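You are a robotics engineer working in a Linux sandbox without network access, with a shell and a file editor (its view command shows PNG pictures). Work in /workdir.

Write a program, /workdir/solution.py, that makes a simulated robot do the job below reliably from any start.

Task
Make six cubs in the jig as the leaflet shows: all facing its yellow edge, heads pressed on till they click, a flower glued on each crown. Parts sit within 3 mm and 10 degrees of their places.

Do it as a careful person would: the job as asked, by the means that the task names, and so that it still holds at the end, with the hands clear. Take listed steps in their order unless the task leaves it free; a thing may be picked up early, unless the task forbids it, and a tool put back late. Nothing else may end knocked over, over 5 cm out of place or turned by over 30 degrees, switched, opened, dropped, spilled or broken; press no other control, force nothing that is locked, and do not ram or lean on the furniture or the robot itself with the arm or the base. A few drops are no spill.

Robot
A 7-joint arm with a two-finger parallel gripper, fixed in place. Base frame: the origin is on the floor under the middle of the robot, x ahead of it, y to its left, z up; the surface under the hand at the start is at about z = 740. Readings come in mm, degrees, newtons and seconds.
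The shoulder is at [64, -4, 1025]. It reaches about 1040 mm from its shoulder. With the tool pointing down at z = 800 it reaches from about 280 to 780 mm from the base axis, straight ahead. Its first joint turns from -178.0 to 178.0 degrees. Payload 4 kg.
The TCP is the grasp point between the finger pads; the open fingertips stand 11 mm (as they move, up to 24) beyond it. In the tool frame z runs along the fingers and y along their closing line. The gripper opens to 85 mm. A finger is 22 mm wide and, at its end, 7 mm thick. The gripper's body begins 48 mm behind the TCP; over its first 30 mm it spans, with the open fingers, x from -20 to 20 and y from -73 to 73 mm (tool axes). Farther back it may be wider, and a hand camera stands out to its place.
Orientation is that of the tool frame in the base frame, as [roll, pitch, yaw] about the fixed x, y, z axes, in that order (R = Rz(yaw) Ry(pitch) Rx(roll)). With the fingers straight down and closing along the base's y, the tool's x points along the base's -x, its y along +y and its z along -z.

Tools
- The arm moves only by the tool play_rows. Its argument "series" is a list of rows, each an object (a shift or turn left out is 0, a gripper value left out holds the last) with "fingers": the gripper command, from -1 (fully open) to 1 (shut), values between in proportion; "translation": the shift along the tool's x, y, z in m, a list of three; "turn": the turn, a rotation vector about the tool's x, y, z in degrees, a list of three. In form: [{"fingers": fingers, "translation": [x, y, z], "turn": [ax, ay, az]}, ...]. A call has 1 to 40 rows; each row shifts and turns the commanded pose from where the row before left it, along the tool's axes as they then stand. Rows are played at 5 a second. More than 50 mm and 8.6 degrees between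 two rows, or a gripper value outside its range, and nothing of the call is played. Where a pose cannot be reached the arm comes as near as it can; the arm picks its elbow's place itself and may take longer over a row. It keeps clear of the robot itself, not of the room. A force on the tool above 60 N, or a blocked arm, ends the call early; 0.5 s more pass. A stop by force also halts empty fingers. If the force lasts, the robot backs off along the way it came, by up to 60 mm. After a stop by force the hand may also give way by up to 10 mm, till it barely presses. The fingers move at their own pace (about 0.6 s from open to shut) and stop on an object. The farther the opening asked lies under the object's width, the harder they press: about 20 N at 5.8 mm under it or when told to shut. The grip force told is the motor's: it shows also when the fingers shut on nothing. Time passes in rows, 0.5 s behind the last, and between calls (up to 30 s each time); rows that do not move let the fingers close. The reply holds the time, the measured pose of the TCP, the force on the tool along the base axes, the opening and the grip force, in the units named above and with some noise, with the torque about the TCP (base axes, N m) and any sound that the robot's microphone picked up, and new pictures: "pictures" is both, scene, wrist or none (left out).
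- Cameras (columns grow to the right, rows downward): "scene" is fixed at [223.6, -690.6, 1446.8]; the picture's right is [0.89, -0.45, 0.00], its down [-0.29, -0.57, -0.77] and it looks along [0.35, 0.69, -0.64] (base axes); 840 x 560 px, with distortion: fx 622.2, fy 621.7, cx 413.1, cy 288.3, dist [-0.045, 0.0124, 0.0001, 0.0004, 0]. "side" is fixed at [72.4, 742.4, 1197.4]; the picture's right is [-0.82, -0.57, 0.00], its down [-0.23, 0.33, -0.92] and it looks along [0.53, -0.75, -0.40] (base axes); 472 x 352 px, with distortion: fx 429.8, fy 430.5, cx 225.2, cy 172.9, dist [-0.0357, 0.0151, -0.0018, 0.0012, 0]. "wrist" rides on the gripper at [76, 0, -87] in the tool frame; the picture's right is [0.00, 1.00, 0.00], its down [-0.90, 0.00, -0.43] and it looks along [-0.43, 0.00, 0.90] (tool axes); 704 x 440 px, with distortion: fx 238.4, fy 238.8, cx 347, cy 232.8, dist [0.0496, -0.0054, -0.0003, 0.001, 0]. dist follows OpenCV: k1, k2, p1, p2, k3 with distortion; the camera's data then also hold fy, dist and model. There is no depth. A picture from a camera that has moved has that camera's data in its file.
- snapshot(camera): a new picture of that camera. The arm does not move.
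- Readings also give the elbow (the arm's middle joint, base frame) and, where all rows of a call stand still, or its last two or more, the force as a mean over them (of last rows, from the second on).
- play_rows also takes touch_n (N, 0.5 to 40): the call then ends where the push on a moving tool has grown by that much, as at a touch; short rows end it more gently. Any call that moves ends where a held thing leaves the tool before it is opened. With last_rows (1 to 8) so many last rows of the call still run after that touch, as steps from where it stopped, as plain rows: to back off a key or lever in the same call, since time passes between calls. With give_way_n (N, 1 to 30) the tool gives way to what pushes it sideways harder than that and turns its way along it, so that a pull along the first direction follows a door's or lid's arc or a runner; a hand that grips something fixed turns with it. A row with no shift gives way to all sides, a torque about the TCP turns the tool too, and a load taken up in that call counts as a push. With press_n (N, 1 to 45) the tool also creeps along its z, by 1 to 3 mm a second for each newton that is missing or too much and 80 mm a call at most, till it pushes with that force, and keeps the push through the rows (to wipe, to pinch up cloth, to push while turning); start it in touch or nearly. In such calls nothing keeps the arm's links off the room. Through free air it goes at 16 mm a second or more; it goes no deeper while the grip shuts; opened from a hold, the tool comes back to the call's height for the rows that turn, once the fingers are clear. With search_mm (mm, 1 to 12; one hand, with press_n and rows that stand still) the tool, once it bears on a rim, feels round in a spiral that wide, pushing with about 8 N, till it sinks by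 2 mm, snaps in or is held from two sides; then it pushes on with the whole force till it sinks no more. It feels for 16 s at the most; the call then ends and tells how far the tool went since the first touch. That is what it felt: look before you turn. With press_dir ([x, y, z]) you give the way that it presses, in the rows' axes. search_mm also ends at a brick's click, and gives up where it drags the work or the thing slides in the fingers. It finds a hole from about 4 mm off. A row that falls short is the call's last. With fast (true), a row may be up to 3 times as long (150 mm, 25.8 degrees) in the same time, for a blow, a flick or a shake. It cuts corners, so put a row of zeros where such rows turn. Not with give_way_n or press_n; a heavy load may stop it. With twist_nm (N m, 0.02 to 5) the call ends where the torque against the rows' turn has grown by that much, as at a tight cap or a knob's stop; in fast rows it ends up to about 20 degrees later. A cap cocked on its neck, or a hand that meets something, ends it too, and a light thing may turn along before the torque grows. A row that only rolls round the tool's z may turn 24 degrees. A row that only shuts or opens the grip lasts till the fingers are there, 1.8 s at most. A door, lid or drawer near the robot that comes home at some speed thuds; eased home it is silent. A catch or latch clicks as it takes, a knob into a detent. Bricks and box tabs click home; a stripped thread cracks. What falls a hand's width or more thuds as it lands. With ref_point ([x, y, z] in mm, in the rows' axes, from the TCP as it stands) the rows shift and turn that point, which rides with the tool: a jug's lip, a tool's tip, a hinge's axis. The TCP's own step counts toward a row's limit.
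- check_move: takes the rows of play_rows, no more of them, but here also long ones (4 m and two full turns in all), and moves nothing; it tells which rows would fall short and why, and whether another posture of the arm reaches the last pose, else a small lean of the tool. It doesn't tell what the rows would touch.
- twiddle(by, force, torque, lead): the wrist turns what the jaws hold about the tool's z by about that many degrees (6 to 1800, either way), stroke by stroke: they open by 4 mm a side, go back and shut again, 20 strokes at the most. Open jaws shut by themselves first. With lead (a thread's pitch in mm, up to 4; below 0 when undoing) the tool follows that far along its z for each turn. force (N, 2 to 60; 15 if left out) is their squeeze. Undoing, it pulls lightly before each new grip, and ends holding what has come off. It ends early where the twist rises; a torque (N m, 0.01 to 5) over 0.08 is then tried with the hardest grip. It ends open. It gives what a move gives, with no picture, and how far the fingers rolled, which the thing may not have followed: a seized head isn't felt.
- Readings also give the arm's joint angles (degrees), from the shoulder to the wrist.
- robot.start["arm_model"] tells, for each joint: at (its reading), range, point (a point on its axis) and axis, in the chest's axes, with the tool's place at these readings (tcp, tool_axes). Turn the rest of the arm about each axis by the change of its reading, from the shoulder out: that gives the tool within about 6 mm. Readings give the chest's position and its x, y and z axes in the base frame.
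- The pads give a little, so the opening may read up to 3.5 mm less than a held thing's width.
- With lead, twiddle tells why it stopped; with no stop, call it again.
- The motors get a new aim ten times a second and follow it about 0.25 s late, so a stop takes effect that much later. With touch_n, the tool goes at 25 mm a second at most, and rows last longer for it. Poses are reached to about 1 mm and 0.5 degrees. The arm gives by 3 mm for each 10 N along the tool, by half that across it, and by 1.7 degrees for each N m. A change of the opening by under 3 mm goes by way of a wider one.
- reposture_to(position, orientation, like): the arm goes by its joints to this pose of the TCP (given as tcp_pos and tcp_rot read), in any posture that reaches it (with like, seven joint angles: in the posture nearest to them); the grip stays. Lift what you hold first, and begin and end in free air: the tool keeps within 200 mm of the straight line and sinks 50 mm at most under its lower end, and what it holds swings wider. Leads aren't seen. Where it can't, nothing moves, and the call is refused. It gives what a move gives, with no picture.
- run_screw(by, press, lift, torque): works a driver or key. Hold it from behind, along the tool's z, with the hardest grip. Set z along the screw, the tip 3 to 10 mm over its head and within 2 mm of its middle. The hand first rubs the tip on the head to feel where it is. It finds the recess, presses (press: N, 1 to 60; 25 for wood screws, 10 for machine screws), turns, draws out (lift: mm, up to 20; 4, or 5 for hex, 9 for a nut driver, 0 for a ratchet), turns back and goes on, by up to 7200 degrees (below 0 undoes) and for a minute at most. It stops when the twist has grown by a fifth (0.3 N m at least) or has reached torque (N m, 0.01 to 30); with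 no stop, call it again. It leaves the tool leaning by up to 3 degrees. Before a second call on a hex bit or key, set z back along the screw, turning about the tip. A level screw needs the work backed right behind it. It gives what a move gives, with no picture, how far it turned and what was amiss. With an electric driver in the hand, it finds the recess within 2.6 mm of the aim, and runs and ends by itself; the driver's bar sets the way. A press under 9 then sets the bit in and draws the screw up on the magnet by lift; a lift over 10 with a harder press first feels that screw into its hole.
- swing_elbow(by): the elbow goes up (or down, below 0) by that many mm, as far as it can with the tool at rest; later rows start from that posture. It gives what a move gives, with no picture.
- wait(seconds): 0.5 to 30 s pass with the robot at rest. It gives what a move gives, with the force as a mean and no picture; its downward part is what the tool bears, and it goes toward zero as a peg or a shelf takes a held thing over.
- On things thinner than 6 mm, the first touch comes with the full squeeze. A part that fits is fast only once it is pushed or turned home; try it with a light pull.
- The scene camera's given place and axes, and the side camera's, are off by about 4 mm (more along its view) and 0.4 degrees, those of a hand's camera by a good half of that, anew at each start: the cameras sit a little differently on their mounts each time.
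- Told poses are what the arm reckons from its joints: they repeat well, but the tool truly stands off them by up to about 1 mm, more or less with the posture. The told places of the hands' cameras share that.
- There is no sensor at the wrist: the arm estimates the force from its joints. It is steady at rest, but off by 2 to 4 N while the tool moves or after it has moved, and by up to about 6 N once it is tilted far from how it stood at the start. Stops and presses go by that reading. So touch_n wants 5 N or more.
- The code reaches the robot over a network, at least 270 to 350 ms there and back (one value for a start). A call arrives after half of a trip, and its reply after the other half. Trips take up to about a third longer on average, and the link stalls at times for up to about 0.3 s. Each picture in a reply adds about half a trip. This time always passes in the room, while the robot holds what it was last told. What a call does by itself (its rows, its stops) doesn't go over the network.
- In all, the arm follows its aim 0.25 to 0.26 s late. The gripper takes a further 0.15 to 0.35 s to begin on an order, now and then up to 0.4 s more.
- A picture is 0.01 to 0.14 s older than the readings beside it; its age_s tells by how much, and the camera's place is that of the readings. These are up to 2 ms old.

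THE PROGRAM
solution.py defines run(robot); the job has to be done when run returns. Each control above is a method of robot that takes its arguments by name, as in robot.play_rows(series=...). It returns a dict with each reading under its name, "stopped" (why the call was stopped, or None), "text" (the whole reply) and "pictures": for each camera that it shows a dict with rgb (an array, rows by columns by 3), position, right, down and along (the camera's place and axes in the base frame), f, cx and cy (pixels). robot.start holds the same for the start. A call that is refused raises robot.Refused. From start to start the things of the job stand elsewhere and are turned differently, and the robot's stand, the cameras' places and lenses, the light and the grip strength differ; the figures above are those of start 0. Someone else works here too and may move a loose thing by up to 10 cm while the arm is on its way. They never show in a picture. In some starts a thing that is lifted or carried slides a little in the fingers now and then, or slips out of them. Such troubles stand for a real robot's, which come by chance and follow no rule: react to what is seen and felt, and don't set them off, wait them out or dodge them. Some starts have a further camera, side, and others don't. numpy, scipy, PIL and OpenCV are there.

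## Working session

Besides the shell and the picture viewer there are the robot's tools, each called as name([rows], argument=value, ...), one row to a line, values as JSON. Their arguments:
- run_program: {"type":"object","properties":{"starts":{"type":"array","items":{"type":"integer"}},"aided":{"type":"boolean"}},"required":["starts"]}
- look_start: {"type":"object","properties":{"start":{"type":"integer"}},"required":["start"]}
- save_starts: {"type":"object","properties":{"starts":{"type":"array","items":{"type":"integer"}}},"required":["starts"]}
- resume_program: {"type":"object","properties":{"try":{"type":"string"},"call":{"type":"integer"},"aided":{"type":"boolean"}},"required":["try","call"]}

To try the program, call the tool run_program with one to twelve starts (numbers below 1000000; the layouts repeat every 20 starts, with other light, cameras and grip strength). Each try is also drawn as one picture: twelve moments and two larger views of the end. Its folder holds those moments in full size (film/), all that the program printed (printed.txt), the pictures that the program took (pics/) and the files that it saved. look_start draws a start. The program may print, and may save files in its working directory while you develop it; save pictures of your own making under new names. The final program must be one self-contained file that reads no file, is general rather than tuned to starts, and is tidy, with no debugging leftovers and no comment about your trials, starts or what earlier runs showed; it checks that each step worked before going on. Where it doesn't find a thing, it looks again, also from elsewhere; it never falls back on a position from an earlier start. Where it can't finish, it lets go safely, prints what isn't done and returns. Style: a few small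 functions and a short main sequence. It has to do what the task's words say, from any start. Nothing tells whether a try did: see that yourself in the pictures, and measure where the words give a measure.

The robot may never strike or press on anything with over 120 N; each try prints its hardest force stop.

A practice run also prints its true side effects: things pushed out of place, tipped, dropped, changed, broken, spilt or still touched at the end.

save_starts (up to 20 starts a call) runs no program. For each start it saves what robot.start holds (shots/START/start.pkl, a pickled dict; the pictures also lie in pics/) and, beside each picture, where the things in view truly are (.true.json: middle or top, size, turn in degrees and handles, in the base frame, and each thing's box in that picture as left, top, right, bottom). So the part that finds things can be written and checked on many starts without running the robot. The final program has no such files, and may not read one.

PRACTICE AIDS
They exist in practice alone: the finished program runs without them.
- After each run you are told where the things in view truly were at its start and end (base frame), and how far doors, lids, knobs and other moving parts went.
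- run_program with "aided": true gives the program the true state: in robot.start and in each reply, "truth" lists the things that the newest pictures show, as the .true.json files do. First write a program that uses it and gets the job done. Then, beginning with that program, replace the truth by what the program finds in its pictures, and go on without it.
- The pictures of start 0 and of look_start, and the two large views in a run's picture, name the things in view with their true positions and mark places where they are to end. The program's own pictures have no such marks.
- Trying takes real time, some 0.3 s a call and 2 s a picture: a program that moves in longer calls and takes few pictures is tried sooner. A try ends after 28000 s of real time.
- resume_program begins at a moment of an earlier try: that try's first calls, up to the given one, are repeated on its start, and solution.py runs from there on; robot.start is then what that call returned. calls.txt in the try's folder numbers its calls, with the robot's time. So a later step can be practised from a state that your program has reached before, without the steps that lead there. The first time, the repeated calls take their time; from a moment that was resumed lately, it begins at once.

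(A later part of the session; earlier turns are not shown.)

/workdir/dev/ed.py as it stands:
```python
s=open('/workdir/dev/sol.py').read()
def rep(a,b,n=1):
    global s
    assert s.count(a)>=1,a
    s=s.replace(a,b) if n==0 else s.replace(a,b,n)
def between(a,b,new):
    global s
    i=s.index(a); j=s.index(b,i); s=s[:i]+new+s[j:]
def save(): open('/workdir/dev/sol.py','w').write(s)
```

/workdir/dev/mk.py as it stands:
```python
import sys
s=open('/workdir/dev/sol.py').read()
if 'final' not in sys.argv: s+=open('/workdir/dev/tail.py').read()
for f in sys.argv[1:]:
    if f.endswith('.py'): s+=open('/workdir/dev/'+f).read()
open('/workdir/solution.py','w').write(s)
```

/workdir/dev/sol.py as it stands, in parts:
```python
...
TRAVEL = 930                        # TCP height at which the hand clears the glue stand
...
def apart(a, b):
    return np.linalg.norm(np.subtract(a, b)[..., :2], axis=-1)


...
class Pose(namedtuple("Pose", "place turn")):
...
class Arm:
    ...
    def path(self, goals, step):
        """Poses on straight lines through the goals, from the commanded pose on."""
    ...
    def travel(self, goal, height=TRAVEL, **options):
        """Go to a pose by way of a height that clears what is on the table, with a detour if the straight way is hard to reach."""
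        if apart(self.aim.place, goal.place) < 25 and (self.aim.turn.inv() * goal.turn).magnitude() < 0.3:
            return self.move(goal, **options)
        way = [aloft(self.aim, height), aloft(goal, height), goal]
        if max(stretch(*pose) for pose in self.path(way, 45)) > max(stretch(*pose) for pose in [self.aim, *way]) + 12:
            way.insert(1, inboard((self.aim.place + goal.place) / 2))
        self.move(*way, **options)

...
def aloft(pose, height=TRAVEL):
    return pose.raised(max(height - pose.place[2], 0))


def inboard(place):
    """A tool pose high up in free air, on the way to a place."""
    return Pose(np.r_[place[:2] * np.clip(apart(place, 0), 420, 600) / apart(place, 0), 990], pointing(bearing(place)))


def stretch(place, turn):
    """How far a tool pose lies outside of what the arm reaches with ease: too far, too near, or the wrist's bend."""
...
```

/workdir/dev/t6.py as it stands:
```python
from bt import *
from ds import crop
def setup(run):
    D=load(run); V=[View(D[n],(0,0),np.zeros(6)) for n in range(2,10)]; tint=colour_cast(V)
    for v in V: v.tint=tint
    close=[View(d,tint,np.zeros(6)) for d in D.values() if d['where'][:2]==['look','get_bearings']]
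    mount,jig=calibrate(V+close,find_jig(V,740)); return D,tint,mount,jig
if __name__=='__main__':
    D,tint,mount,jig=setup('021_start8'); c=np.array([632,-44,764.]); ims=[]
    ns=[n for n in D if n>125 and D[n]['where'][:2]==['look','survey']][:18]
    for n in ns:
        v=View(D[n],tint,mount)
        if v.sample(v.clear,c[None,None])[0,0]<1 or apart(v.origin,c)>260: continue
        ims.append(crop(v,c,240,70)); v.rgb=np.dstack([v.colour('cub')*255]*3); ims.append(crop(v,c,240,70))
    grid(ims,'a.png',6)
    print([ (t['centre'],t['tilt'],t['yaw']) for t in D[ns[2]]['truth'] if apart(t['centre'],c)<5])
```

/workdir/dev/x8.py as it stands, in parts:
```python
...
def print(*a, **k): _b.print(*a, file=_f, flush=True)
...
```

```bash
cd /workdir/dev; sed -n 560,1111p sol.py
```

```text
    """A tool pose high up in free air, on the way to a place."""
    return Pose(np.r_[place[:2] * np.clip(apart(place, 0), 420, 600) / apart(place, 0), 990], pointing(bearing(place)))


def stretch(place, turn):
    """How far a tool pose lies outside of what the arm reaches with ease: too far, too near, or the wrist's bend."""
    along = turn.apply(UP)
    wrist = place - WRIST * along - SHOULDER
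    span, out = np.linalg.norm(wrist, axis=-1), apart(wrist, 0)
    cosine = np.clip((span ** 2 + FOREARM ** 2 - UPPER_ARM ** 2) / (2 * span * FOREARM), -1, 1)
    slope = np.arctan2(wrist[..., 2], out) - np.arccos(cosine)
    outward = (along * wrist)[..., :2].sum(axis=-1) / out
    bent = outward * np.sin(slope) - along[..., 2] * np.cos(slope)
    straight = outward * np.cos(slope) + along[..., 2] * np.sin(slope)
    return np.max([span - 712, 275 - span, 20 - 100 * bent, -40 - 100 * straight, 0 * span], axis=0)


def over(spot, height):
    """A tool pose that puts the camera above a spot, looking down on it."""
    for tilt in range(10, 41, 5):
        turn = pointing(bearing(spot), tilt)
        place = np.array([*spot[:2], height]) - turn.apply(CAMERA)
        if not stretch(place, turn):
            return Pose(place, turn)
    out = np.clip(np.hypot(*place[:2]), 380, 850) / np.hypot(*place[:2])
    return Pose(place * [out, out, 1], pointing(bearing(spot), 10 if out > 1 else 40))


# ---------------------------------------------------------------- choosing a grip

def finger_points(kind):
    """Points on the ends of the open fingers and on the way that they close, in the tool's frame."""
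    inner, outer, tip = kind.width / 2 + 2, kind.opening / 2 + 7.5, fingertip(kind.opening)
    return np.array([[x, side * y, tip - back] for x in np.linspace(-11, 11, 7) for side in (1, -1)
                     for back, wider in ((0, 0), (6, 0), (12, 7), (24, 11)) for y in np.linspace(inner, outer + wider, 4)])


def hand_spheres(kind):
    """Centres and radii of spheres that cover the hand behind its fingertips; the first four are on the fingers."""
    half = kind.opening / 2
    sides = [[0, side * y, z, r] for y, z, r in ((half + 6, 8, 12), (half + 18, -18, 17), (46, -55, 26)) for side in (1, -1)]
    return np.array(sides + [[76, 0, -95, 32], [0, 0, -75, 42]] + [[0, 0, -z, 48] for z in (125, 180, 240, 300)])


def clearance(obstacles, spheres, places, turns):
    """For each of many tool poses: the least distance from the hand's spheres to the obstacles."""
    return (obstacles.query(placed(spheres[:, :3], places, turns), distance_upper_bound=75)[0] - spheres[:, 3]).min(axis=1)


def low_obstacles(part, floor):
    """Round a part: maps of the distance to rims and the like, and to other parts, each with the height that they reach."""
    view, grid = part.view, level_grid([*part.pose.place[:2], floor + 10], 80, 1)
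    own = np.zeros(view.clear.shape, np.float32)
    for points, _ in part.kind.shape:
        cv2.fillConvexPoly(own, cv2.convexHull(view.project(part.pose.apply(points)).round().astype(np.int32)), 1)
    own = ndimage.binary_dilation(view.sample(own, grid) > 0.3, iterations=3)
    around = ndimage.binary_dilation(own, iterations=5) & ~own
    bare = view.sample(view.colour("green"), grid) > 0.5
    if bare[around].mean() < 0.3:
        light = view.sample(view.rgb[..., 1], grid)
        bare = ndimage.binary_opening(own | (light > 0.85 * np.median(light[around])), iterations=4)
    taken = ndimage.binary_opening(~bare & ~own & (view.sample(view.clear, grid) > 0.5))
    parts = ndimage.binary_opening(taken & (view.sample(view.colour("cub"), grid) > 0.5), iterations=3)
    for mask, height in ((taken, 17), (parts, 38)):
        mask[0, 0] = True
        yield (ndimage.distance_transform_edt(~mask) - ndimage.distance_transform_edt(mask)).astype(np.float32), floor + height


def awkwardness(bench, kind, places, turns, tried=()):
    """For each of many tool poses: a cost for being near things, hard to reach, or like one that has been tried."""
    spheres, back = hand_spheres(kind), places - HOVER * turns.apply(UP)
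    room = np.minimum(*(clearance(bench.tall, spheres, tcp, turns) for tcp in (places, back))) / 2 - 3
    room = np.minimum(room, clearance(bench.low, spheres[4:], places, turns))
    yaw = bearing(turns.apply([1, 0, 0]).T)
    twist = abs(wrap(yaw - bearing(places.T)))
    reach = stretch(places, turns) + stretch(back * [1, 1, 0] + TRAVEL * UP, turns)
    cost = np.maximum(4 - room, 0) ** 2 + (twist / 80) ** 2 + 1e4 * (twist > 128) + 100 * reach
    for other in tried:
        cost += 30 * (apart(places, other.place) < 12) * (abs(wrap(yaw - other.yaw, 180)) < 15)
    return cost


def choose_grip(bench, part):
    """The best tool pose round a part, and whether the part can go to the jig as it is then held."""
    kind, place = part.kind, part.pose.place
    angle, tilt, slide = each_of(np.arange(0, 360, 6), [0, 8, 16, 23, 30, 36, 45, 52, 60, 68, -10, -20, -28, -36, -44],
                                 [0, -3, 3, -6, 6, -8, 8])
    turn, slope = pointing(part.pose.yaw + angle, tilt), np.radians(abs(tilt))
    tips = place + about_z(part.pose.yaw + angle).apply([1, 0, 0]) * slide[:, None] + np.outer(kind.tips + 11 * np.sin(slope), UP)
    tcp = tips - fingertip(kind.width) * turn.apply(UP)
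    shallow = (11 * np.cos(slope) - slide * np.sign(tilt)) * np.tan(slope)
    past_middle = ((tips - place) * turn.apply(UP)).sum(axis=1)
    fingers, room = placed(finger_points(kind), tcp, turn), np.full(len(tcp), 99.0)
    for distance, top in low_obstacles(part, bench.floor(place)):
        free = pick(distance, np.clip(fingers[..., 1::-1] - place[1::-1] + 80, 0, 160))
        room = np.minimum(room, np.where(fingers[..., 2] < top, free, 99).min(axis=1))
    up_in_hand = turn.inv().apply(part.pose.turn.apply(UP))
    lean_left = off_vertical(placed(up_in_hand, np.zeros((len(TILTS), 3)), pointing(0, TILTS))).min(axis=0)
    suits = {"body": abs(wrap(bench.jig.yaw + angle)) < 115, "head": angle % 180 == 90, "flower": angle % 36 == 18}[kind.name]
    direct = suits & (tilt == 0) & (abs(slide) <= 3) & (part.pose.lean < 10)
    cost = (awkwardness(bench, kind, tcp, turn, bench.misses) + np.maximum(4 - room, 0) ** 2 + 8 * ~direct + 0.1 * abs(tilt)
            + 0.4 * lean_left + 20 * (lean_left > 70) + 0.06 * slide ** 2 + (0.2 if kind.tips < -5 else 1.5) * shallow ** 2
            + 4 * (kind.name == "flower") * ~suits + 10 * (kind.tips < -5) * np.maximum(3 - past_middle, 0) ** 2)
    best = cost.argmin()
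    return Pose(tcp[best], turn[best]), direct[best] and (room[best] > 2 or kind is not FLOWER)


def choose_release(bench):
    """The tool pose that puts the held part on a clear spot, as upright as can be, or else fit to be turned further."""
    kind, held = bench.held
    number, twist, tilt = each_of(range(len(bench.clearings)), [0, -45, 45, -70, 70, -90, 90, -110, 110], TILTS)
    spot = np.array(bench.clearings)[number]
    turn = pointing(bearing(spot.T) + twist, tilt)
    ends = np.vstack([held.apply(surface(kind)[::3]), box(fingertip(kind.width) * UP, [11, 0, 0])])
    lowest = placed(ends, 0 * spot, turn)[..., 2].min(axis=1)
    tcp = spot - turn.apply(held.place) * [1, 1, 0] - np.outer(lowest, UP)
    up = turn.apply(held.turn.apply(UP))
    outward = abs((up * spot)[:, :2].sum(axis=1)) / apart(spot, 0)
    best = (awkwardness(bench, kind, tcp, turn, bench.releases) + off_vertical(up) + 20 * outward + number).argmin()
    return Pose(tcp[best], turn[best])


# ---------------------------------------------------------------- the work

class Bench:
    """The arm at its table, with what it has found out there."""

    def __init__(self, robot):
        self.arm = Arm(robot)
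        self.tint, self.mount, self.table = (0, 0), np.zeros(6), TABLE
        self.jig = self.stand = self.leaflet = self.clearings = self.tall = self.low = None
        self.views, self.surveys = [], 0
        self.spots = {}             # kind's name: where loose ones were seen
        self.misses = []            # since the last part was built in: tool poses in which a grip failed
        self.releases = []          # and those that were chosen for setting a part down
        self.bound = None           # of the part on its way to the jig: its kind, its target and the tool pose there
        self.held = None            # the kind and the pose in the tool's frame of what the fingers hold
        self.built = {}             # (kind's name, pocket's number): the part
        self.dabbed = {}            # pocket's number: the time of its last dab

    def look(self, pose=None, **options):
        if pose is None:
            self.arm.move(rest=1, pictures="wrist")
        else:
            self.arm.travel(pose, rest=2, pictures="wrist", **options)
        return View(self.arm.reply, self.tint, self.mount)

    # -- finding things

    def survey(self):
        """Look over the whole table, each time from other places than the time before."""
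        self.surveys += 1
        lanes = ((430, 0), (620, 20)) if self.surveys % 2 else ((380, 0), (640, 28))
        stops = [-420, -140, 140, 420] if self.surveys % 2 else [-450, -225, 0, 225, 450]
        self.arm.straighten()
        self.views = [self.look(Pose(np.array([x, side * y, 1000.0]), pointing(0, tilt)), width=85)
                      for (x, tilt), side in zip(lanes, (1, -1)) for y in stops]
        self.spots = {}

    def map_table(self):
        """From the last survey: the table with the low things on it, clear spots near the jig, and the leaflet."""
        grid = level_grid([600, 0, self.table], (400, 600), 4)
        green = seen_on_average(self.views, "green", grid)
        regions, _ = ndimage.label(green > 0.7)
        room = 4 * ndimage.distance_transform_edt(regions == np.bincount(regions[regions > 0]).argmax())
        merit = (abs(apart(grid, 0) - 520) < 110) * (np.minimum(room, 75) - apart(grid, self.jig.place) / 20 + 99)
        self.low, self.clearings = cKDTree((grid + np.multiply.outer(room == 0, 28 * UP)).reshape(-1, 3)), []
        for _ in range(3):
            self.clearings.append(grid.reshape(-1, 3)[merit.argmax()])
            merit *= apart(grid, self.clearings[-1]) > 70
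        behind = (apart(grid, self.jig.apply([-400, 0, 0])) < 360) & (grid[..., 0] > self.jig.place[0] + 200)
        leaflet = ndimage.binary_opening(ndimage.binary_fill_holes(green < 0.1) & behind, np.ones((12, 40)))
        depth = np.cumsum(leaflet, axis=0)
        foot = grid[leaflet & (depth == 1)]
        self.leaflet = np.vstack([grid[depth > 0] + 10 * UP] + [foot + [0.45 * z, 0, z] for z in range(0, 260, 8)])
        self.map_tall()

    def map_tall(self):
        """Points on all that the hand has to keep clear of."""
        points = [self.leaflet, self.jig.place] + [part.pose.apply(surface(part.kind)) for part in self.built.values()]
        if self.stand:
            points += [self.stand.apply(level_grid([0, 0, z], (15, 24), 6).reshape(-1, 3)) for z in range(10, 125, 8)]
        self.tall = cKDTree(np.vstack(points))

    def get_bearings(self):
        """Find the jig, feel the table's height, calibrate the camera and find the glue."""
        self.arm.reposture(Pose(np.array([430, -300, 1000.0]), pointing(0)))
        self.tint = (0, 0)
        self.survey()
        self.tint = colour_cast(self.views)
        for view in self.views:
            view.tint = self.tint
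        self.jig = find_jig(self.views, self.table)
        if self.jig is None:
            raise Setback("the jig is not in sight")
        self.map_table()
        touch = Pose(self.clearings[0] + fingertip(0) * UP, pointing(0))
        self.arm.travel(touch.raised(20), width=0)
        miss = self.arm.feel(touch.raised(-12)) - 12
        if abs(miss) > 10:
            raise Setback("the table is not felt where it is seen")
        self.table, self.jig = self.table + miss, self.jig.raised(miss)
        close = [self.look(Pose(self.jig.place + pointing(yaw).apply([-20, 0, -height]), pointing(yaw)), width=85)
                 for yaw, height in ((-90, 75), (0, 90), (90, 75))]
        self.mount, self.jig = calibrate(self.views + close, self.jig)
        self.find_stand()
        self.map_table()

    def find_stand(self):
        grid = level_grid([650, 0, self.table + 12], (280, 520), 4)
        dark = seen_on_average(self.views, "dark", grid)
        for spot in peaks(grid, ndimage.gaussian_filter(dark, 5) - 1.5 * ndimage.gaussian_filter(dark, 12), 0.1, 28)[:4]:
            view = self.look(over(spot - [90, 0, 0], self.table + 330), width=85)
            starts = [Pose(spot + [x, y, -12], about_z(yaw)) for x, y, yaw in zip(*each_of([-6, 6], [-15, 0, 15], range(-45, 46, 15)))]
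            pose, share = best_fit(STAND, [view], starts, [9, 9, 0.5, 0.01, 0.01, 15], reaches=(9, 7, 5, 3, 2, 1.5))
            if share > 0.22:
                self.stand = pose
                return
        raise Setback("the glue is not in sight")

    def floor(self, spot):
        """The height of what a part rests on at a spot."""
        return self.table + BOARD * (abs((spot - self.jig.place) @ self.jig.turn.as_matrix()[:, :2]) < [72, 107]).all(axis=-1)

    def loose_spots(self, kind, views, centre, reach):
        """Where the views show something like a part that is not yet built in, the likeliest first."""
        grid = level_grid(centre, reach, 2)
        grid[..., 2] = self.floor(grid) + 2 + kind.rise
        spots = [spot for spot in patches(views, grid, *kind.mark)
                 if apart(spot, 0) < 1000 and self.tall.query([*spot[:2], self.table + 10])[0] > 4.5
                 and all(apart(spot, part.pose.place) > 17 for part in self.built.values())][:60]
        merits = np.array([likeness(kind, spot, views) for spot in spots])
        return [spots[i] for i in np.argsort(-merits) if merits[i] > 0.26]

    def examine(self, kind, spot):
        """Look down on a spot; gives the part of that kind at or near it, or None."""
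        for _ in range(2):
            view = self.look(over(spot, self.table + 270), width=85)
            near = self.loose_spots(kind, [view], spot, 150)
            if not near:
                return None
            spot, aimed = min(near, key=lambda other: apart(other, spot)), spot
            if apart(spot, aimed) < 30:
                break
        return standing(kind, spot, view) or lying(kind, spot - kind.rise * UP, [view] + self.look_round(spot))

    def look_round(self, spot):
        """Two slanting views of a spot, as far apart as the arm can take them."""
        twist, tilt = each_of(np.arange(-100, 101, 20), [-10, 0, 10, 20, 30])
        turns = pointing(bearing(spot) + twist, tilt)
        places = spot - 90 * turns.apply(UP)
        cost = awkwardness(self, BOTTLE, places, turns) + 0.1 * tilt
        return [self.look(Pose(places[best], turns[best])) for best in ((cost + side * twist / 15).argmin() for side in (1, -1))]

    def find(self, kind):
        """A loose part of a kind from the spots that the survey shows, any on the jig first; a new survey when they run out."""
        self.arm.straighten()
        for _ in range(3):
            if not self.views:
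                self.survey()
                self.find_stand()
                self.map_table()
            if kind.name not in self.spots:
                left = sum(name == kind.name for name, _ in self.missing())
                seen = self.loose_spots(kind, self.views, [580, 0, 0], (400, 680))
                self.spots[kind.name] = sorted(seen[:left + 2], key=lambda spot: -spot[2])
            spots = self.spots[kind.name]
            while spots:
                if part := self.examine(kind, spots[0]):
                    spots[:] = [part.pose.place] + [spot for spot in spots[1:] if apart(spot, part.pose.place) > 15]
                    return part
                spots.pop(0)
            self.views = []
        raise Setback(f"no loose {kind.name} is in sight")

    # -- handling parts

    def take(self, part, hand):
        """Look again from close by and grip the part. A flower is so flat that the fingers feel for the floor."""
        kind, arm = part.kind, self.arm
        self.misses.append(hand)
        view = self.look(aloft(hand.backed(HOVER), hand.place[2] + 45), width=kind.opening)
        pose, share = fit(kind.shape, [part.view, view], part.pose, [2, 2, 3, 0.01, 0.01, 5])
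        if share < 0.55 * part.share:
            raise Setback(f"the {kind.name} is no longer where it was")
        hand = pose * part.pose.inverse() * hand
        flat = kind.name == "flower" and abs(pose.lean - 90) > 60 and pose.place[2] < self.table + 30
        goal = arm.close_in(hand, hand.raised(32))
        early = arm.feel(goal.raised(-7 * flat)) - 7 * flat
        if early > 3.5:
            raise Setback(f"something is in the way round the {kind.name}")
        if flat:
            pose = pose.raised(early)
            arm.move(hand.raised(early + 1))
        arm.grip(0)
        if not kind.width - 3 < arm.width < kind.opening - 4:
            raise Setback(f"the fingers missed the {kind.name}")
        self.misses.pop()
        place, turn = arm.pose.inverse() * pose
        self.held = kind, Pose(place * [1, 0, 1], turn)
        self.spots[kind.name] = [spot for spot in self.spots.get(kind.name, []) if apart(spot, pose.place) > 15]

    def carry(self, hand, **options):
        """Lift the held thing and bring it to a tool pose, no higher than it takes to clear what stands on the way."""
        kind, held = self.held
        self.arm.move(self.arm.aim.raised(25), step=10)
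        load = held.apply(surface(kind)[::7])
        centres, radii = np.hsplit(np.vstack([hand_spheres(kind), np.c_[load, np.zeros(len(load))]]), [3])
        way = np.array([pose.apply(centres) - pose.place[2] * UP for pose in self.arm.path([hand], 12)])
        height = self.table + 42 - (way[..., 2] - radii.T).min()
        while height < TRAVEL + 40 and (self.tall.query(way + height * UP, distance_upper_bound=70)[0] - radii.T).min() < 12:
            height += 8
        self.arm.travel(hand, height, step=35, **options)

    def see_held(self):
        """From the newest picture: how the held thing sits in the fingers."""
        kind, held = self.held
        view, pose = View(self.arm.reply, self.tint, self.mount), self.arm.pose * held
        if kind is BOTTLE:
            starts = [pose * Pose(np.array([0.4 * lean, 0, 0]), Rotation.from_euler("y", lean, degrees=True))
                      for lean in range(-10, 11, 5)]
            pose, share = best_fit(kind.shape, [view], starts, [3, 2, 1.5, 4, 5, 6], reaches=(6, 4, 3, 2, 1.5, 1.5))
        else:
            doubt = [2, 2, 1, 0.5, 4, 1] if kind is HEAD else [2, 2, 0.3, 0.5, 0.5, 5]
            pose, share = fit(kind.shape, [view], pose, doubt, axes=self.arm.pose.turn.as_matrix())
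        if self.arm.width < kind.width - 3 or share < 0.14:
            raise Setback(f"the {kind.name} is not in the fingers as it was")
        self.held = kind, self.arm.pose.inverse() * pose

    def line_up(self, target, gap):
        """Bring the held part over its target, look at it and come down to a gap; gives the tool pose that puts it there."""
        hand = target * self.held[1].inverse()
        self.bound = self.held[0], target, hand
        self.carry(hand.raised(gap + 15), rest=2, pictures="wrist")
        self.see_held()
        hand = target * self.held[1].inverse()
        return self.arm.close_in(hand, hand.raised(gap))

    def let_go(self):
        """Open the fingers, draw back and look."""
        self.arm.grip(self.arm.width + 11)
        self.held = self.bound = None
        return self.look(self.arm.aim.backed(40), step=20)

    def set_down(self):
        """Put the held part on a clear spot, as upright as the hand can turn it."""
        kind, held = self.held
        hand = choose_release(self)
        self.releases.append(hand)
        self.carry(hand.raised(55))
        if self.arm.feel(hand.raised(-8), force=5, step=4) > 18:
            raise Setback("the spot is not clear")
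        self.spots[kind.name].insert(0, (hand * held).place)
        self.let_go()

    def fetch(self, kind):
        """A part and a grip on it that suits the jig. One that has toppled or stands awkwardly is first put on a clear spot."""
        for _ in range(8):
            part = self.find(kind)
            hand, direct = choose_grip(self, part)
            if direct:
                return part, hand
            self.take(part, hand)
            self.set_down()
        raise Setback(f"no good grip on a {kind.name}")

    def fallen_in(self):
        """A part that slipped out on its way may stand just where it was bound for; gives it and a grip on it, or None."""
        if self.bound:
            (kind, target, hand), self.bound = self.bound, None
            if part := standing(kind, target.place, self.look(over(target.place, self.table + 270), width=85)):
                pose = Pose(part.pose.place, about_z(target.yaw + wrap(part.pose.yaw - target.yaw, kind.symmetry)))
                return part._replace(pose=pose), pose * target.inverse() * hand
        return None

    def leave(self, kind, pocket, target):
        """Let go of a part and note it as built in; tells whether it is seen to sit in its place."""
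        self.built[kind.name, pocket] = Part(kind, target, None, 0)
        self.map_tall()
        starts = [target, Pose(target.place, about_z(target.yaw + 180))]
        for look in (self.let_go, lambda: self.look(over(target.place, self.table + 250), width=85)):
            pose, share = best_fit(kind.shape, [look()], starts, [3, 3, 0.3, 0.5, 0.5, 8])
            if share > 0.22 and apart(pose.place, target.place) < 2.5 and abs(wrap(pose.yaw - target.yaw, kind.symmetry)) < 8:
                self.built[kind.name, pocket] = Part(kind, Pose(pose.place, about_z(pose.yaw)), None, share)
                return True
        return False

    def add_body(self, pocket):
        target = Pose(self.jig.apply(POCKETS[pocket] + [-1, 0, BOARD - FRAMES + BODY.rise]), self.jig.turn)
        self.take(*(self.fallen_in() or self.fetch(BODY)))
        hand = self.line_up(target, 12)
        if self.arm.feel(hand.raised(-2), force=5) > 8:
            self.views = []
            raise Setback("the body does not go into its pocket")
        if not self.leave(BODY, pocket, target):
            del self.built["body", pocket]
            self.map_tall()
            self.spots["body"].insert(0, target.place)
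            raise Setback("the body does not sit as it should")

    def add_head(self, pocket):
        target = Pose(np.r_[self.built["body", pocket].pose.place[:2], self.table + BOARD + NECK], self.jig.turn)
        self.take(*(self.fallen_in() or self.fetch(HEAD)))
        hand = self.line_up(target, 14)
        for depth in (3, 7):
            self.arm.feel(hand.raised(-depth), force=10, step=2.5)
            if "snap" in str(self.arm.reply.get("heard")):
                return self.leave(HEAD, pocket, target)
        raise Setback("the head did not click")

    # -- glue

    def take_bottle(self):
        """Grip the bottle by its narrow sides, with the camera on the side of its label, and lift it out."""
        arm = self.arm
        grip = Pose(BOTTLE.rise * UP, pointing(180, -27)).backed(12)
        front = (self.stand * grip).backed(170)
        arm.travel(Pose(front.place, pointing(bearing(front.place), 15)), width=BOTTLE.opening)
        arm.reposture(front, elbow=45 if wrap(self.stand.yaw - bearing(self.stand.place)) > 5 else -45)
        view = self.look((self.stand * grip).backed(HOVER))
        stand, share = fit(STAND, [view], self.stand, [5, 5, 0.3, 0.01, 0.01, 5], reaches=(9, 6, 4, 2.5, 1.5))
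        if share < 0.25:
            self.views = []
            raise Setback("the glue is no longer where it was")
        self.stand = stand
        if arm.feel(stand * grip) > 2.5:
            raise Setback("something is in the way round the bottle")
        arm.grip(32)
        if not BOTTLE.width - 3 < arm.width < BOTTLE.width + 4:
            raise Setback("the fingers missed the bottle")
        self.held = BOTTLE, arm.pose.inverse() * stand.raised(BOTTLE.rise)
        arm.move(arm.aim.raised(90), step=15)

    def over_stand(self, height):
        """The tool pose that holds the bottle so high over its seat, and as upright as the arm's reach allows."""
        seat = self.stand.raised(BOTTLE.rise + height)
        leans = [Rotation.from_euler("y", -lean, degrees=True) for lean in range(20)]
        hands = [seat * Pose(NOZZLE - lean.apply(NOZZLE), lean) * self.held[1].inverse() for lean in leans]
        return min(hands, key=lambda hand: max(stretch(*hand), 12))

    def return_bottle(self):
        arm = self.arm
        self.look(self.over_stand(90), height=self.table + 205)
        self.see_held()
        arm.move(self.over_stand(45))
        if arm.feel(self.over_stand(-2), force=5) > 10:
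            raise Setback("the bottle does not go into its stand")
        arm.grip(BOTTLE.opening)
        self.held = None
        arm.move(arm.aim.backed(170))

    def dab(self, pocket, crown):
        """Take the bottle, touch a crown with its nozzle and put it back."""
        arm = self.arm
        self.take_bottle()
        turn = pointing(bearing(crown) + np.copysign(165, arm.reply["joint angles"][6]), -27)

        def nozzle_at(height):
            return Pose(crown + height * UP - turn.apply(self.held[1].apply(NOZZLE)), turn)

        self.look(nozzle_at(40), height=self.table + 205)
        self.see_held()
        goal = arm.close_in(nozzle_at(-6), nozzle_at(8))
        self.dabbed[pocket] = arm.reply["time_s"]
        if abs(arm.feel(goal, force=5, step=2.5) - 6) > 4.5:
            raise Setback("the nozzle did not meet the crown")
        self.return_bottle()

    def add_flower(self, pocket):
        """Dab the crown, press a flower on and hold it; it has stuck if the head follows a light pull."""
        arm, head = self.arm, self.built["head", pocket].pose
        crown = head.place + CROWN * UP
        fallen = self.fallen_in()
        part, hand = fallen or self.fetch(FLOWER)
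        if not fallen and arm.reply["time_s"] > self.dabbed.get(pocket, -FRESH) + FRESH:
            self.dab(pocket, crown)
            arm.reposture(inboard(hand.place))
        self.take(part, hand)
        yaw = self.jig.yaw + 72 * round(wrap((arm.pose * self.held[1]).yaw - arm.pose.yaw - self.jig.yaw) / 72)
        target = Pose(crown + FLOWER.rise * UP, about_z(yaw))
        hand = target * self.held[1].inverse() if fallen else self.line_up(target, 9)
        for _ in range(2):
            arm.feel(hand.raised(-5), force=5)
            arm.press(hand, 10)
            arm.wait(HOLD)
            before, _ = fit(HEAD.shape, [self.look(hand, step=2)], head, [1, 1, 1, 0.01, 0.01, 1])
            after, _ = fit(HEAD.shape, [self.look(hand.raised(4), step=2)], before.raised(2), [0.05, 0.05, 5, 0.01, 0.01, 0.01])
            if after.place[2] - before.place[2] > 1.8:
                arm.feel(hand.raised(-1), force=5)
                return self.leave(FLOWER, pocket, target)
        self.dabbed.pop(pocket, None)
        raise Setback("the flower did not stick")

    # -- the order of things

    def missing(self):
        return [(kind.name, pocket) for kind in (BODY, HEAD, FLOWER) for pocket in range(len(POCKETS))
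                if (kind.name, pocket) not in self.built]

    def add_next(self):
        name, pocket = self.missing()[0]
        if self.spots and name not in self.spots:
            self.views = []
        {"body": self.add_body, "head": self.add_head, "flower": self.add_flower}[name](pocket)
        self.misses, self.releases = [], []

    def recover(self):
        """Put away what is held, and rise. If it has slipped out, the table has to be surveyed again."""
        arm = self.arm
        arm.wait(0.5)
        if self.held and arm.width < self.held[0].width - 3:
            self.held, self.views = None, []
        if self.held:
            self.return_bottle() if self.held[0] is BOTTLE else self.set_down()
        arm.grip(min(arm.width + 6, 85))
        with suppress(OutOfReach):
            arm.move(aloft(arm.aim.backed(HOVER)), step=25)
        arm.straighten(anyway=True)

    def give_up(self):
        """Lower what is held till it touches, and let go of it there."""
        if self.held:
            self.arm.feel(Pose(np.r_[self.arm.aim.place[:2], self.table], self.arm.aim.turn), force=5)
            self.let_go()


def attempt(bench, step):
    """Try a step till it works; gives what went wrong last, or None. No error may leave the hand on the work."""
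    trouble = None
    for _ in range(10):
        try:
            if trouble:
                bench.recover()
            return step()
        except Exception as setback:
            trouble = setback
    return trouble


def run(robot):
    bench = Bench(robot)
    trouble = attempt(bench, bench.get_bearings)
    while bench.missing() and not trouble:
        trouble = attempt(bench, bench.add_next)
    if attempt(bench, bench.recover):
        with suppress(Setback):
            bench.give_up()
    for (name, pocket), part in bench.built.items():
        if not part.share:
            print(f"The {name} in place {pocket + 1} is fixed on, but does not seem to sit right.")
    if trouble:
        print(f"Stopped: {trouble}. Not done:", ", ".join(f"{name} {pocket + 1}" for name, pocket in bench.missing()))
```

```bash
cd /workdir/dev; cat tail.py; echo ------; cat x8.py; echo -----; ls ../shots | head -40; ls ../runs | tail -30; cat cl.py
```

```text
# ================================================================ DEBUG TAIL (development only)
import pickle as _pickle, traceback as _tb, sys as _sys, os as _os, time as _time
np.set_printoptions(suppress=True, precision=1, linewidth=220)
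_f = open('dbg.txt', 'w'); _S = dict(n=0, t=0, crops=[], log=[], truth=[], sheet=0)
def _say(*a): print(*a, file=_f, flush=True)
_KN = {'stopped','text','time_s','tcp_pos','tcp_rot','wrist_force','wrist_torque','width','gripper_force','joint angles','elbow','chest position','chest axes','truth','pictures','arm_model',"joints allow a turn about the tool's z of"}
class _Robot:
    def __init__(s, r): s._r = r; s.start = r.start; s.Refused = r.Refused
    def __getattr__(s, name):
        def call(**k):
            try: r = getattr(s._r, name)(**k)
            except s._r.Refused as e:
                _say('  REFUSED', name, e); print('REFUSED', name, str(e)[:150]); raise
            _S['n'] += 1; _S['t'] = r.get('time_s', 0)
            if name == 'check_move': return r
            fr = _sys._getframe(1); st = []
            while fr and fr.f_code.co_name not in ('run', 'attempt'):
                if not fr.f_code.co_name.startswith('_') and fr.f_code.co_name not in ('call', 'move', 'travel', '<listcomp>'): st.append(fr.f_code.co_name)
                fr = fr.f_back
            _say(f"{_S['n']} t{r['time_s']:.0f} {'<'.join(st[:3])} n{len(k.get('series', []))}", np.array(r['tcp_pos']), np.array(r['tcp_rot']).round(), 'F', np.array(r['wrist_force']).round(), 'w', r['width'], r['gripper_force'], 'q', [int(x) for x in r['joint angles']], ('STOP' if 'as much as was asked' in r['stopped'] else r['stopped'][:60]) if r['stopped'] else '', {a: b for a, b in r.items() if a not in _KN and a != 'mean force' and not a.startswith('stopped')} or '')
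            _watch(r)
            if r.get('pictures'):
                _S['truth'] = r.get('truth', [])
                d = {a: b for a, b in r.items() if a not in ('arm_model', 'pictures')}
                d['pictures'] = {c: {**p, 'rgb': cv2.imencode('.png', p['rgb'])[1]} for c, p in r['pictures'].items()}
                d['n'] = _S['n']; d['where'] = st
                with open('pics.pkl', 'ab') as g: _pickle.dump(d, g)
            return r
        return call
def _watch(r):
    T = Pose(np.array(r['tcp_pos']), Rotation.from_euler('xyz', r['tcp_rot'], degrees=True))
    if r['gripper_force'] > 3 and r['width'] > 3:
        for t in r.get('truth', []):
            p = T.inverse().apply(t['centre'])
            if np.linalg.norm(p - [0, 0, 22]) < 18: _say('      held', t['name'][-4:], p, 'tilt', t['tilt'], 'rel yaw', round(wrap(t['yaw'] - 90 - T.yaw)))
    if r.get('heard') and 'snap' not in str(r['heard']): print(f"{_S['n']}: heard", r['heard'])
_cg = choose_grip
def choose_grip(bench, part):
    table = bench.floor(part.pose.place); hand, direct = _cg(bench, part); c = part.pose.place; g = level_grid([*c[:2], table + 10], 80, 1)
    im = cv2.resize(part.view.sample(part.view.rgb[:, :, ::-1].copy(), g).astype(np.uint8), (322, 322), interpolation=cv2.INTER_CUBIC)
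    for (d, _), col in zip(low_obstacles(part, table), ((0, 0, 255), (255, 0, 0))):
        cv2.drawContours(im, cv2.findContours((cv2.resize(d, (322, 322)) < 0).astype(np.uint8), cv2.RETR_LIST, cv2.CHAIN_APPROX_NONE)[0], -1, col, 1)
    for p in hand.apply(finger_points(part.kind)):
        if p[2] < table + 38: cv2.circle(im, (int((p[1] - c[1] + 80.5) * 2), int((p[0] - c[0] + 80.5) * 2)), 1, (0, 255, 255) if p[2] < table + 17 else (255, 160, 0), -1)
    im = im[51:271, 51:271].copy(); cv2.putText(im, f"{_S['n']} t{180 - hand.lean:.0f} {'D' if direct else ''}", (2, 14), 0, .5, (0, 0, 0), 2)
    _G.append(im); c = _G + [im * 0] * (-len(_G) % 8); cv2.imwrite('grips.jpg', np.vstack([np.hstack(c[i:i + 8]) for i in range(0, len(c), 8)]))
    return hand, direct
_G = []
def _flush():
    c = _S['crops']
    if c:
        while len(c) % 10: c.append(c[0] * 0)
        cv2.imwrite(f"fit_{_S['sheet']}.jpg", np.vstack([np.hstack(c[i:i + 10]) for i in range(0, len(c), 10)])); _S['sheet'] += 1; _S['crops'] = []
def _report(shape, views, res, who):
    pose, share = res; v = views[-1]; allp = np.vstack([p for p, _ in shape]); c = pose.apply(allp.mean(0)); rad = np.linalg.norm(allp - allp.mean(0), axis=1).max() + 9
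    u = v.project(c); k = 90 / (rad * v.focal[0] / np.linalg.norm(c - v.origin)); M = np.array([[k, 0, 90 - k * u[0]], [0, k, 90 - k * u[1]]])
    im = cv2.warpAffine(v.rgb[:, :, ::-1].astype(np.uint8), M, (180, 180), flags=cv2.INTER_CUBIC)
    for p in v.project(pose.apply(outline(shape, pose, v)[0]))[::2]: cv2.circle(im, tuple(int(x) for x in np.clip((M @ [*p, 1]) * 8, -9999, 9999)), 5, (0, 0, 255), -1, cv2.LINE_AA, 3)
    cv2.putText(im, f"{_S['n']} {who} {share:.2f}", (2, 12), 0, .42, (255, 0, 0)); _S['crops'].append(im)
    if len(_S['crops']) >= 60: _flush()
    name = next((K.name for K in (BODY, HEAD, FLOWER, BOTTLE, *TOPPLED.values()) if K.shape is shape), 'glue'); T = [t for t in _S['truth'] if name in t['name'] and apart(t['centre'], pose.place) < 20]; tr = ''
    if T:
        t = min(T, key=lambda t: np.linalg.norm(t['centre'] - pose.place))
        tr = f"| true {t['centre']} yaw {wrap(t['yaw'] - 90):.0f} tilt {t['tilt']} err {pose.apply([0 if name == 'flower' else 1.1, 0, 0]) - t['centre']} {wrap(pose.yaw - t['yaw'] + 90, 72 if name == 'flower' else 360):.0f}"
    _say(f"    fit {who} {name} {pose.place} yaw {pose.yaw:.1f} lean {pose.lean:.1f} share {share:.2f} {tr}")
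_fit, _best = fit, best_fit
def fit(shape, views, *a, **k):
    r = _fit(shape, views, *a, **k); who = _sys._getframe(1).f_code.co_name
    if not who.startswith('<'): _report(shape, views, r, who)
    return r
def best_fit(shape, views, *a, **k):
    r = _best(shape, views, *a, **k); _report(shape, views, r, _sys._getframe(1).f_code.co_name); return r
def _wrapf(name):
    g = globals()[name]
    def w(*a, **k):
        r = g(*a, **k); _say('   ', name, [(x.place, round(x.yaw, 1), round(180 - x.lean)) if isinstance(x, Pose) else x for x in (r if type(r) is tuple else [r])]); return r
    globals()[name] = w
for _n in ('choose_grip', 'choose_release', 'calibrate', 'colour_cast', 'find_jig'): _wrapf(_n)
_ly = lying
def lying(kind, *a):
    r = _ly(kind, *a); _say('    LYING', kind.name, r and (r.pose.place, round(r.pose.lean), round(r.share, 2))); return r
def _init(s, *a):
    Exception.__init__(s, *a); _say('  SETBACK', *a); print(f"{_S['n']}:", str(a[0])[:70])
Setback.__init__ = _init
_run = run
def run(robot):
    t = _time.time()
    try: _run(_Robot(robot))
    except Exception: _say(_tb.format_exc()); print(_tb.format_exc()[-600:])
    _flush(); print('calls', _S['n'], 'time', _S['t'], 'real', round(_time.time() - t))
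------

# ---- practice drops near the origin
import builtins as _b
def print(*a, **k): _b.print(*a, file=_f, flush=True)
_carry, _move = Bench.carry, Arm.move
_R = {'done': set()}
def _c(self, hand, **o):
    rng = _R.setdefault('rng', np.random.default_rng(int(abs(self.jig.place[1]) * 100)))
    key = self.missing()[0] if self.missing() else None
    far = (self.arm.pose * self.held[1]).place[0] > self.jig.place[0] + 130
    if self.held[0] is not BOTTLE and key not in _R['done'] and rng.random() < (0.85 if far else 0.12):
        _R['done'].add(key); _R['kind'] = self.held[0].name
        self.arm.sabotage = [rng.uniform(0.3, 1)] if rng.random() < 0.5 else [None, rng.uniform(0, 0.35)]
    return _carry(self, hand, **o)
def _m(self, *goals, **o):
    q = getattr(self, 'sabotage', []); f = q.pop(0) if q else None
    if f is None: return _move(self, *goals, **o)
    poses = self.path(goals, o.get('step', 45)); k = int(f * (len(poses) - 1)); poses = poses[:k + 1] + [poses[k]] * 4
    rows = [{"translation": (s / 1000).tolist(), "turn": t.as_rotvec(degrees=True).tolist()} for s, t in (a.inverse() * b for a, b in zip(poses, poses[1:]))]
    rows[k]['fingers'] = 1 - (self.width + 8) / 42.5
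    self.call(self.robot.play_rows, poses[-1], series=rows[:40])
    self.wait(1); self.move(self.aim.raised(40)); self.grip(0)
    _say('DROP', _R['kind'], round(f, 2), self.pose.place)
    raise Setback('dropped')
Bench.carry, Arm.move = _c, _m
-----
0
1
10
1000
1001
1002
1003
1004
1005
1006
1007
1008
1009
1010
1011
1012
1013
1014
1015
1016
1017
1018
1019
1020
1021
1022
1023
1024
1025
1026
1027
1028
1029
1030
1031
1032
1033
1034
1035
1036
040_start218
040_start219
040_start220
040_start221
040_start222
040_start223
041_start60
041_start61
041_start63
041_start66
041_start68
041_start72
041_start73
041_start74
041_start75
041_start77
041_start78
041_start79
042_start62
042_start64
042_start65
042_start66
042_start67
042_start69
042_start70
042_start71
042_start76
042_start77
042_start79
042_start99
from t6 import *
import json,glob
CAM=Pose(np.array([76,0,-87.]),Rotation.from_matrix(np.array([[0,1,0],[-0.9034,0,-0.4288],[-0.4288,0,0.9034]]).T))
def loadc(run):
    D={}
    for f in sorted(glob.glob(f'/workdir/runs/{run}/pics/*_wrist.json'),key=lambda f:int(f.split('/')[-1].split('_')[0])):
        p=json.load(open(f)); n=int(f.split('/')[-1].split('_')[0])
        T=Pose(np.array(p['position']),Rotation.from_matrix(np.column_stack([p[k] for k in ('right','down','along')])))*CAM.inverse()
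        D[n]=dict(p=p,file=f[:-4]+'png',T=T)
    return D
def view(d,tint,mount,width=85):
    p=dict(d['p']); p['rgb']=cv2.imread(d['file'])[:,:,::-1].copy()
    return View(dict(pictures=dict(wrist=p),tcp_pos=d['T'].place,tcp_rot=d['T'].turn.as_euler('xyz',degrees=True),width=width),tint,mount)
def setupc(run):
    D=loadc(run); ns=list(D)[1:12]; V=[view(D[n],(0,0),np.zeros(6)) for n in ns[:8]]; tint=colour_cast(V)
    for v in V: v.tint=tint
    mount,jig=calibrate(V+[view(D[n],tint,np.zeros(6)) for n in ns[8:]],find_jig(V,740)); return D,tint,mount,jig
if __name__=='__main__':
    D=loadc(sys.argv[1]); a,b=int(sys.argv[2]),int(sys.argv[3])
    for n,d in list(D.items())[a:b]: print(n,d['T'].place.round(),round(d['T'].yaw),round(180-d['T'].lean),end=' | ')
```

```bash
cd /workdir/dev; cat > dt.py <<'E'
import re,glob,sys,collections
import numpy as np
import sol
from sol import *
pat=re.compile(r'^(\d+) t(\d+) (\S*) n(\d+) \[([^\]]*)\] \[([^\]]*)\] F .* q \[([^\]]*)\]')
class A(Arm):
    def __init__(s): pass
res=collections.defaultdict(list)
for f in sorted(glob.glob('/workdir/runs/0[34]*/dbg.txt')):
    prev=None
    for l in open(f):
        m=pat.match(l)
        if not m: continue
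        p=Pose(np.array(m[5].split(),float),Rotation.from_euler('xyz',np.array(m[6].split(),float),degrees=True)); q=[float(x) for x in m[7].split(',')]
        who=m[3]
        if prev and (who.startswith('look<') or who.startswith('carry') or who.startswith('take_bottle')) and int(m[4])>0:
            a=A(); a.aim=prev[0]; a.reply={'joint angles':prev[1]}
            h=945 if ('look<dab' in who or 'look<return_bottle' in who) else TRAVEL
            if not(apart(a.aim.place,p.place)<25 and (a.aim.turn.inv()*p.turn).magnitude()<0.3):
                way=[aloft(a.aim,h),aloft(p,h),p]
                ex=max(stretch(*x) for x in a.path(way,45))-max(stretch(*x) for x in [a.aim,*way])
                res['<'.join(who.split('<')[:2])].append((round(float(ex),1),f.split('/')[-2],m[1]))
        prev=(p,q)
for k,v in res.items():
    v.sort(reverse=True); print(k,len(v),sum(x[0]>12 for x in v),v[:4])
E
time python dt.py
```

```text
look<lk 562 3 [(23.3, '033_start1106', '44'), (20.2, '033_start1002', '50'), (15.2, '033_start1021', '45'), (10.9, '033_start1114', '44')]
look<survey 4090 0 [(0.0, '042_start99', '99'), (0.0, '042_start99', '98'), (0.0, '042_start99', '97'), (0.0, '042_start99', '96')]
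look<get_bearings 144 0 [(0.0, '042_start99', '14'), (0.0, '042_start99', '13'), (0.0, '042_start99', '12'), (0.0, '042_start79', '14')]
look<find_stand 457 0 [(0.0, '042_start99', '77'), (0.0, '042_start99', '692'), (0.0, '042_start99', '624'), (0.0, '042_start99', '522')]
look<examine 1895 1 [(18.1, '035_start40', '56'), (9.5, '035_start45', '118'), (0.7, '035_start47', '297'), (0.0, '042_start99', '79')]
look<take 1435 0 [(0.0, '042_start99', '694'), (0.0, '042_start99', '669'), (0.0, '042_start99', '626'), (0.0, '042_start99', '599')]
carry<set_down 468 6 [(81.5, '035_start49', '213'), (55.4, '034_start1009', '131'), (52.9, '042_start69', '174'), (29.5, '034_start1114', '119')]
carry<line_up 826 0 [(0.0, '042_start99', '726'), (0.0, '042_start99', '658'), (0.0, '042_start99', '62'), (0.0, '042_start99', '588')]
take_bottle<dab 295 0 [(0.0, '042_start99', '705'), (0.0, '042_start99', '637'), (0.0, '042_start99', '567'), (0.0, '042_start99', '535')]
look<take_bottle 295 0 [(0.0, '042_start99', '707'), (0.0, '042_start99', '639'), (0.0, '042_start99', '569'), (0.0, '042_start99', '537')]
look<dab 295 0 [(0.0, '042_start99', '711'), (0.0, '042_start99', '643'), (0.0, '042_start99', '573'), (0.0, '042_start99', '541')]
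look<return_bottle 297 0 [(0.0, '042_start99', '714'), (0.0, '042_start99', '646'), (0.0, '042_start99', '576'), (0.0, '042_start99', '544')]
look<fallen_in 123 0 [(0.0, '042_start99', '68'), (0.0, '042_start99', '386'), (0.0, '042_start99', '31'), (0.0, '042_start79', '92')]
look<let_go 36 0 [(0.0, '042_start69', '177'), (0.0, '042_start67', '131'), (0.0, '042_start66', '927'), (0.0, '042_start66', '901')]
look<look_round 228 3 [(27.3, '034_start1113', '408'), (25.1, '042_start69', '297'), (23.2, '042_start79', '472'), (9.0, '042_start67', '122')]
real	0m18.630s
user	0m18.534s
sys	0m0.156s
```

```bash
cd /workdir/dev; python - <<'E'
from ed import *
rep("""            way.insert(1, inboard((self.aim.place + goal.place) / 2))
""","""            way[1:2] = inboard((self.aim.place + goal.place) / 2), aloft(goal)
""")
save()
E
grep -n "way\[1:2\]" sol.py; cp sol.py sol_v10.py; python mk.py x8.py
```

```text
511:            way[1:2] = inboard((self.aim.place + goal.place) / 2), aloft(goal)
```

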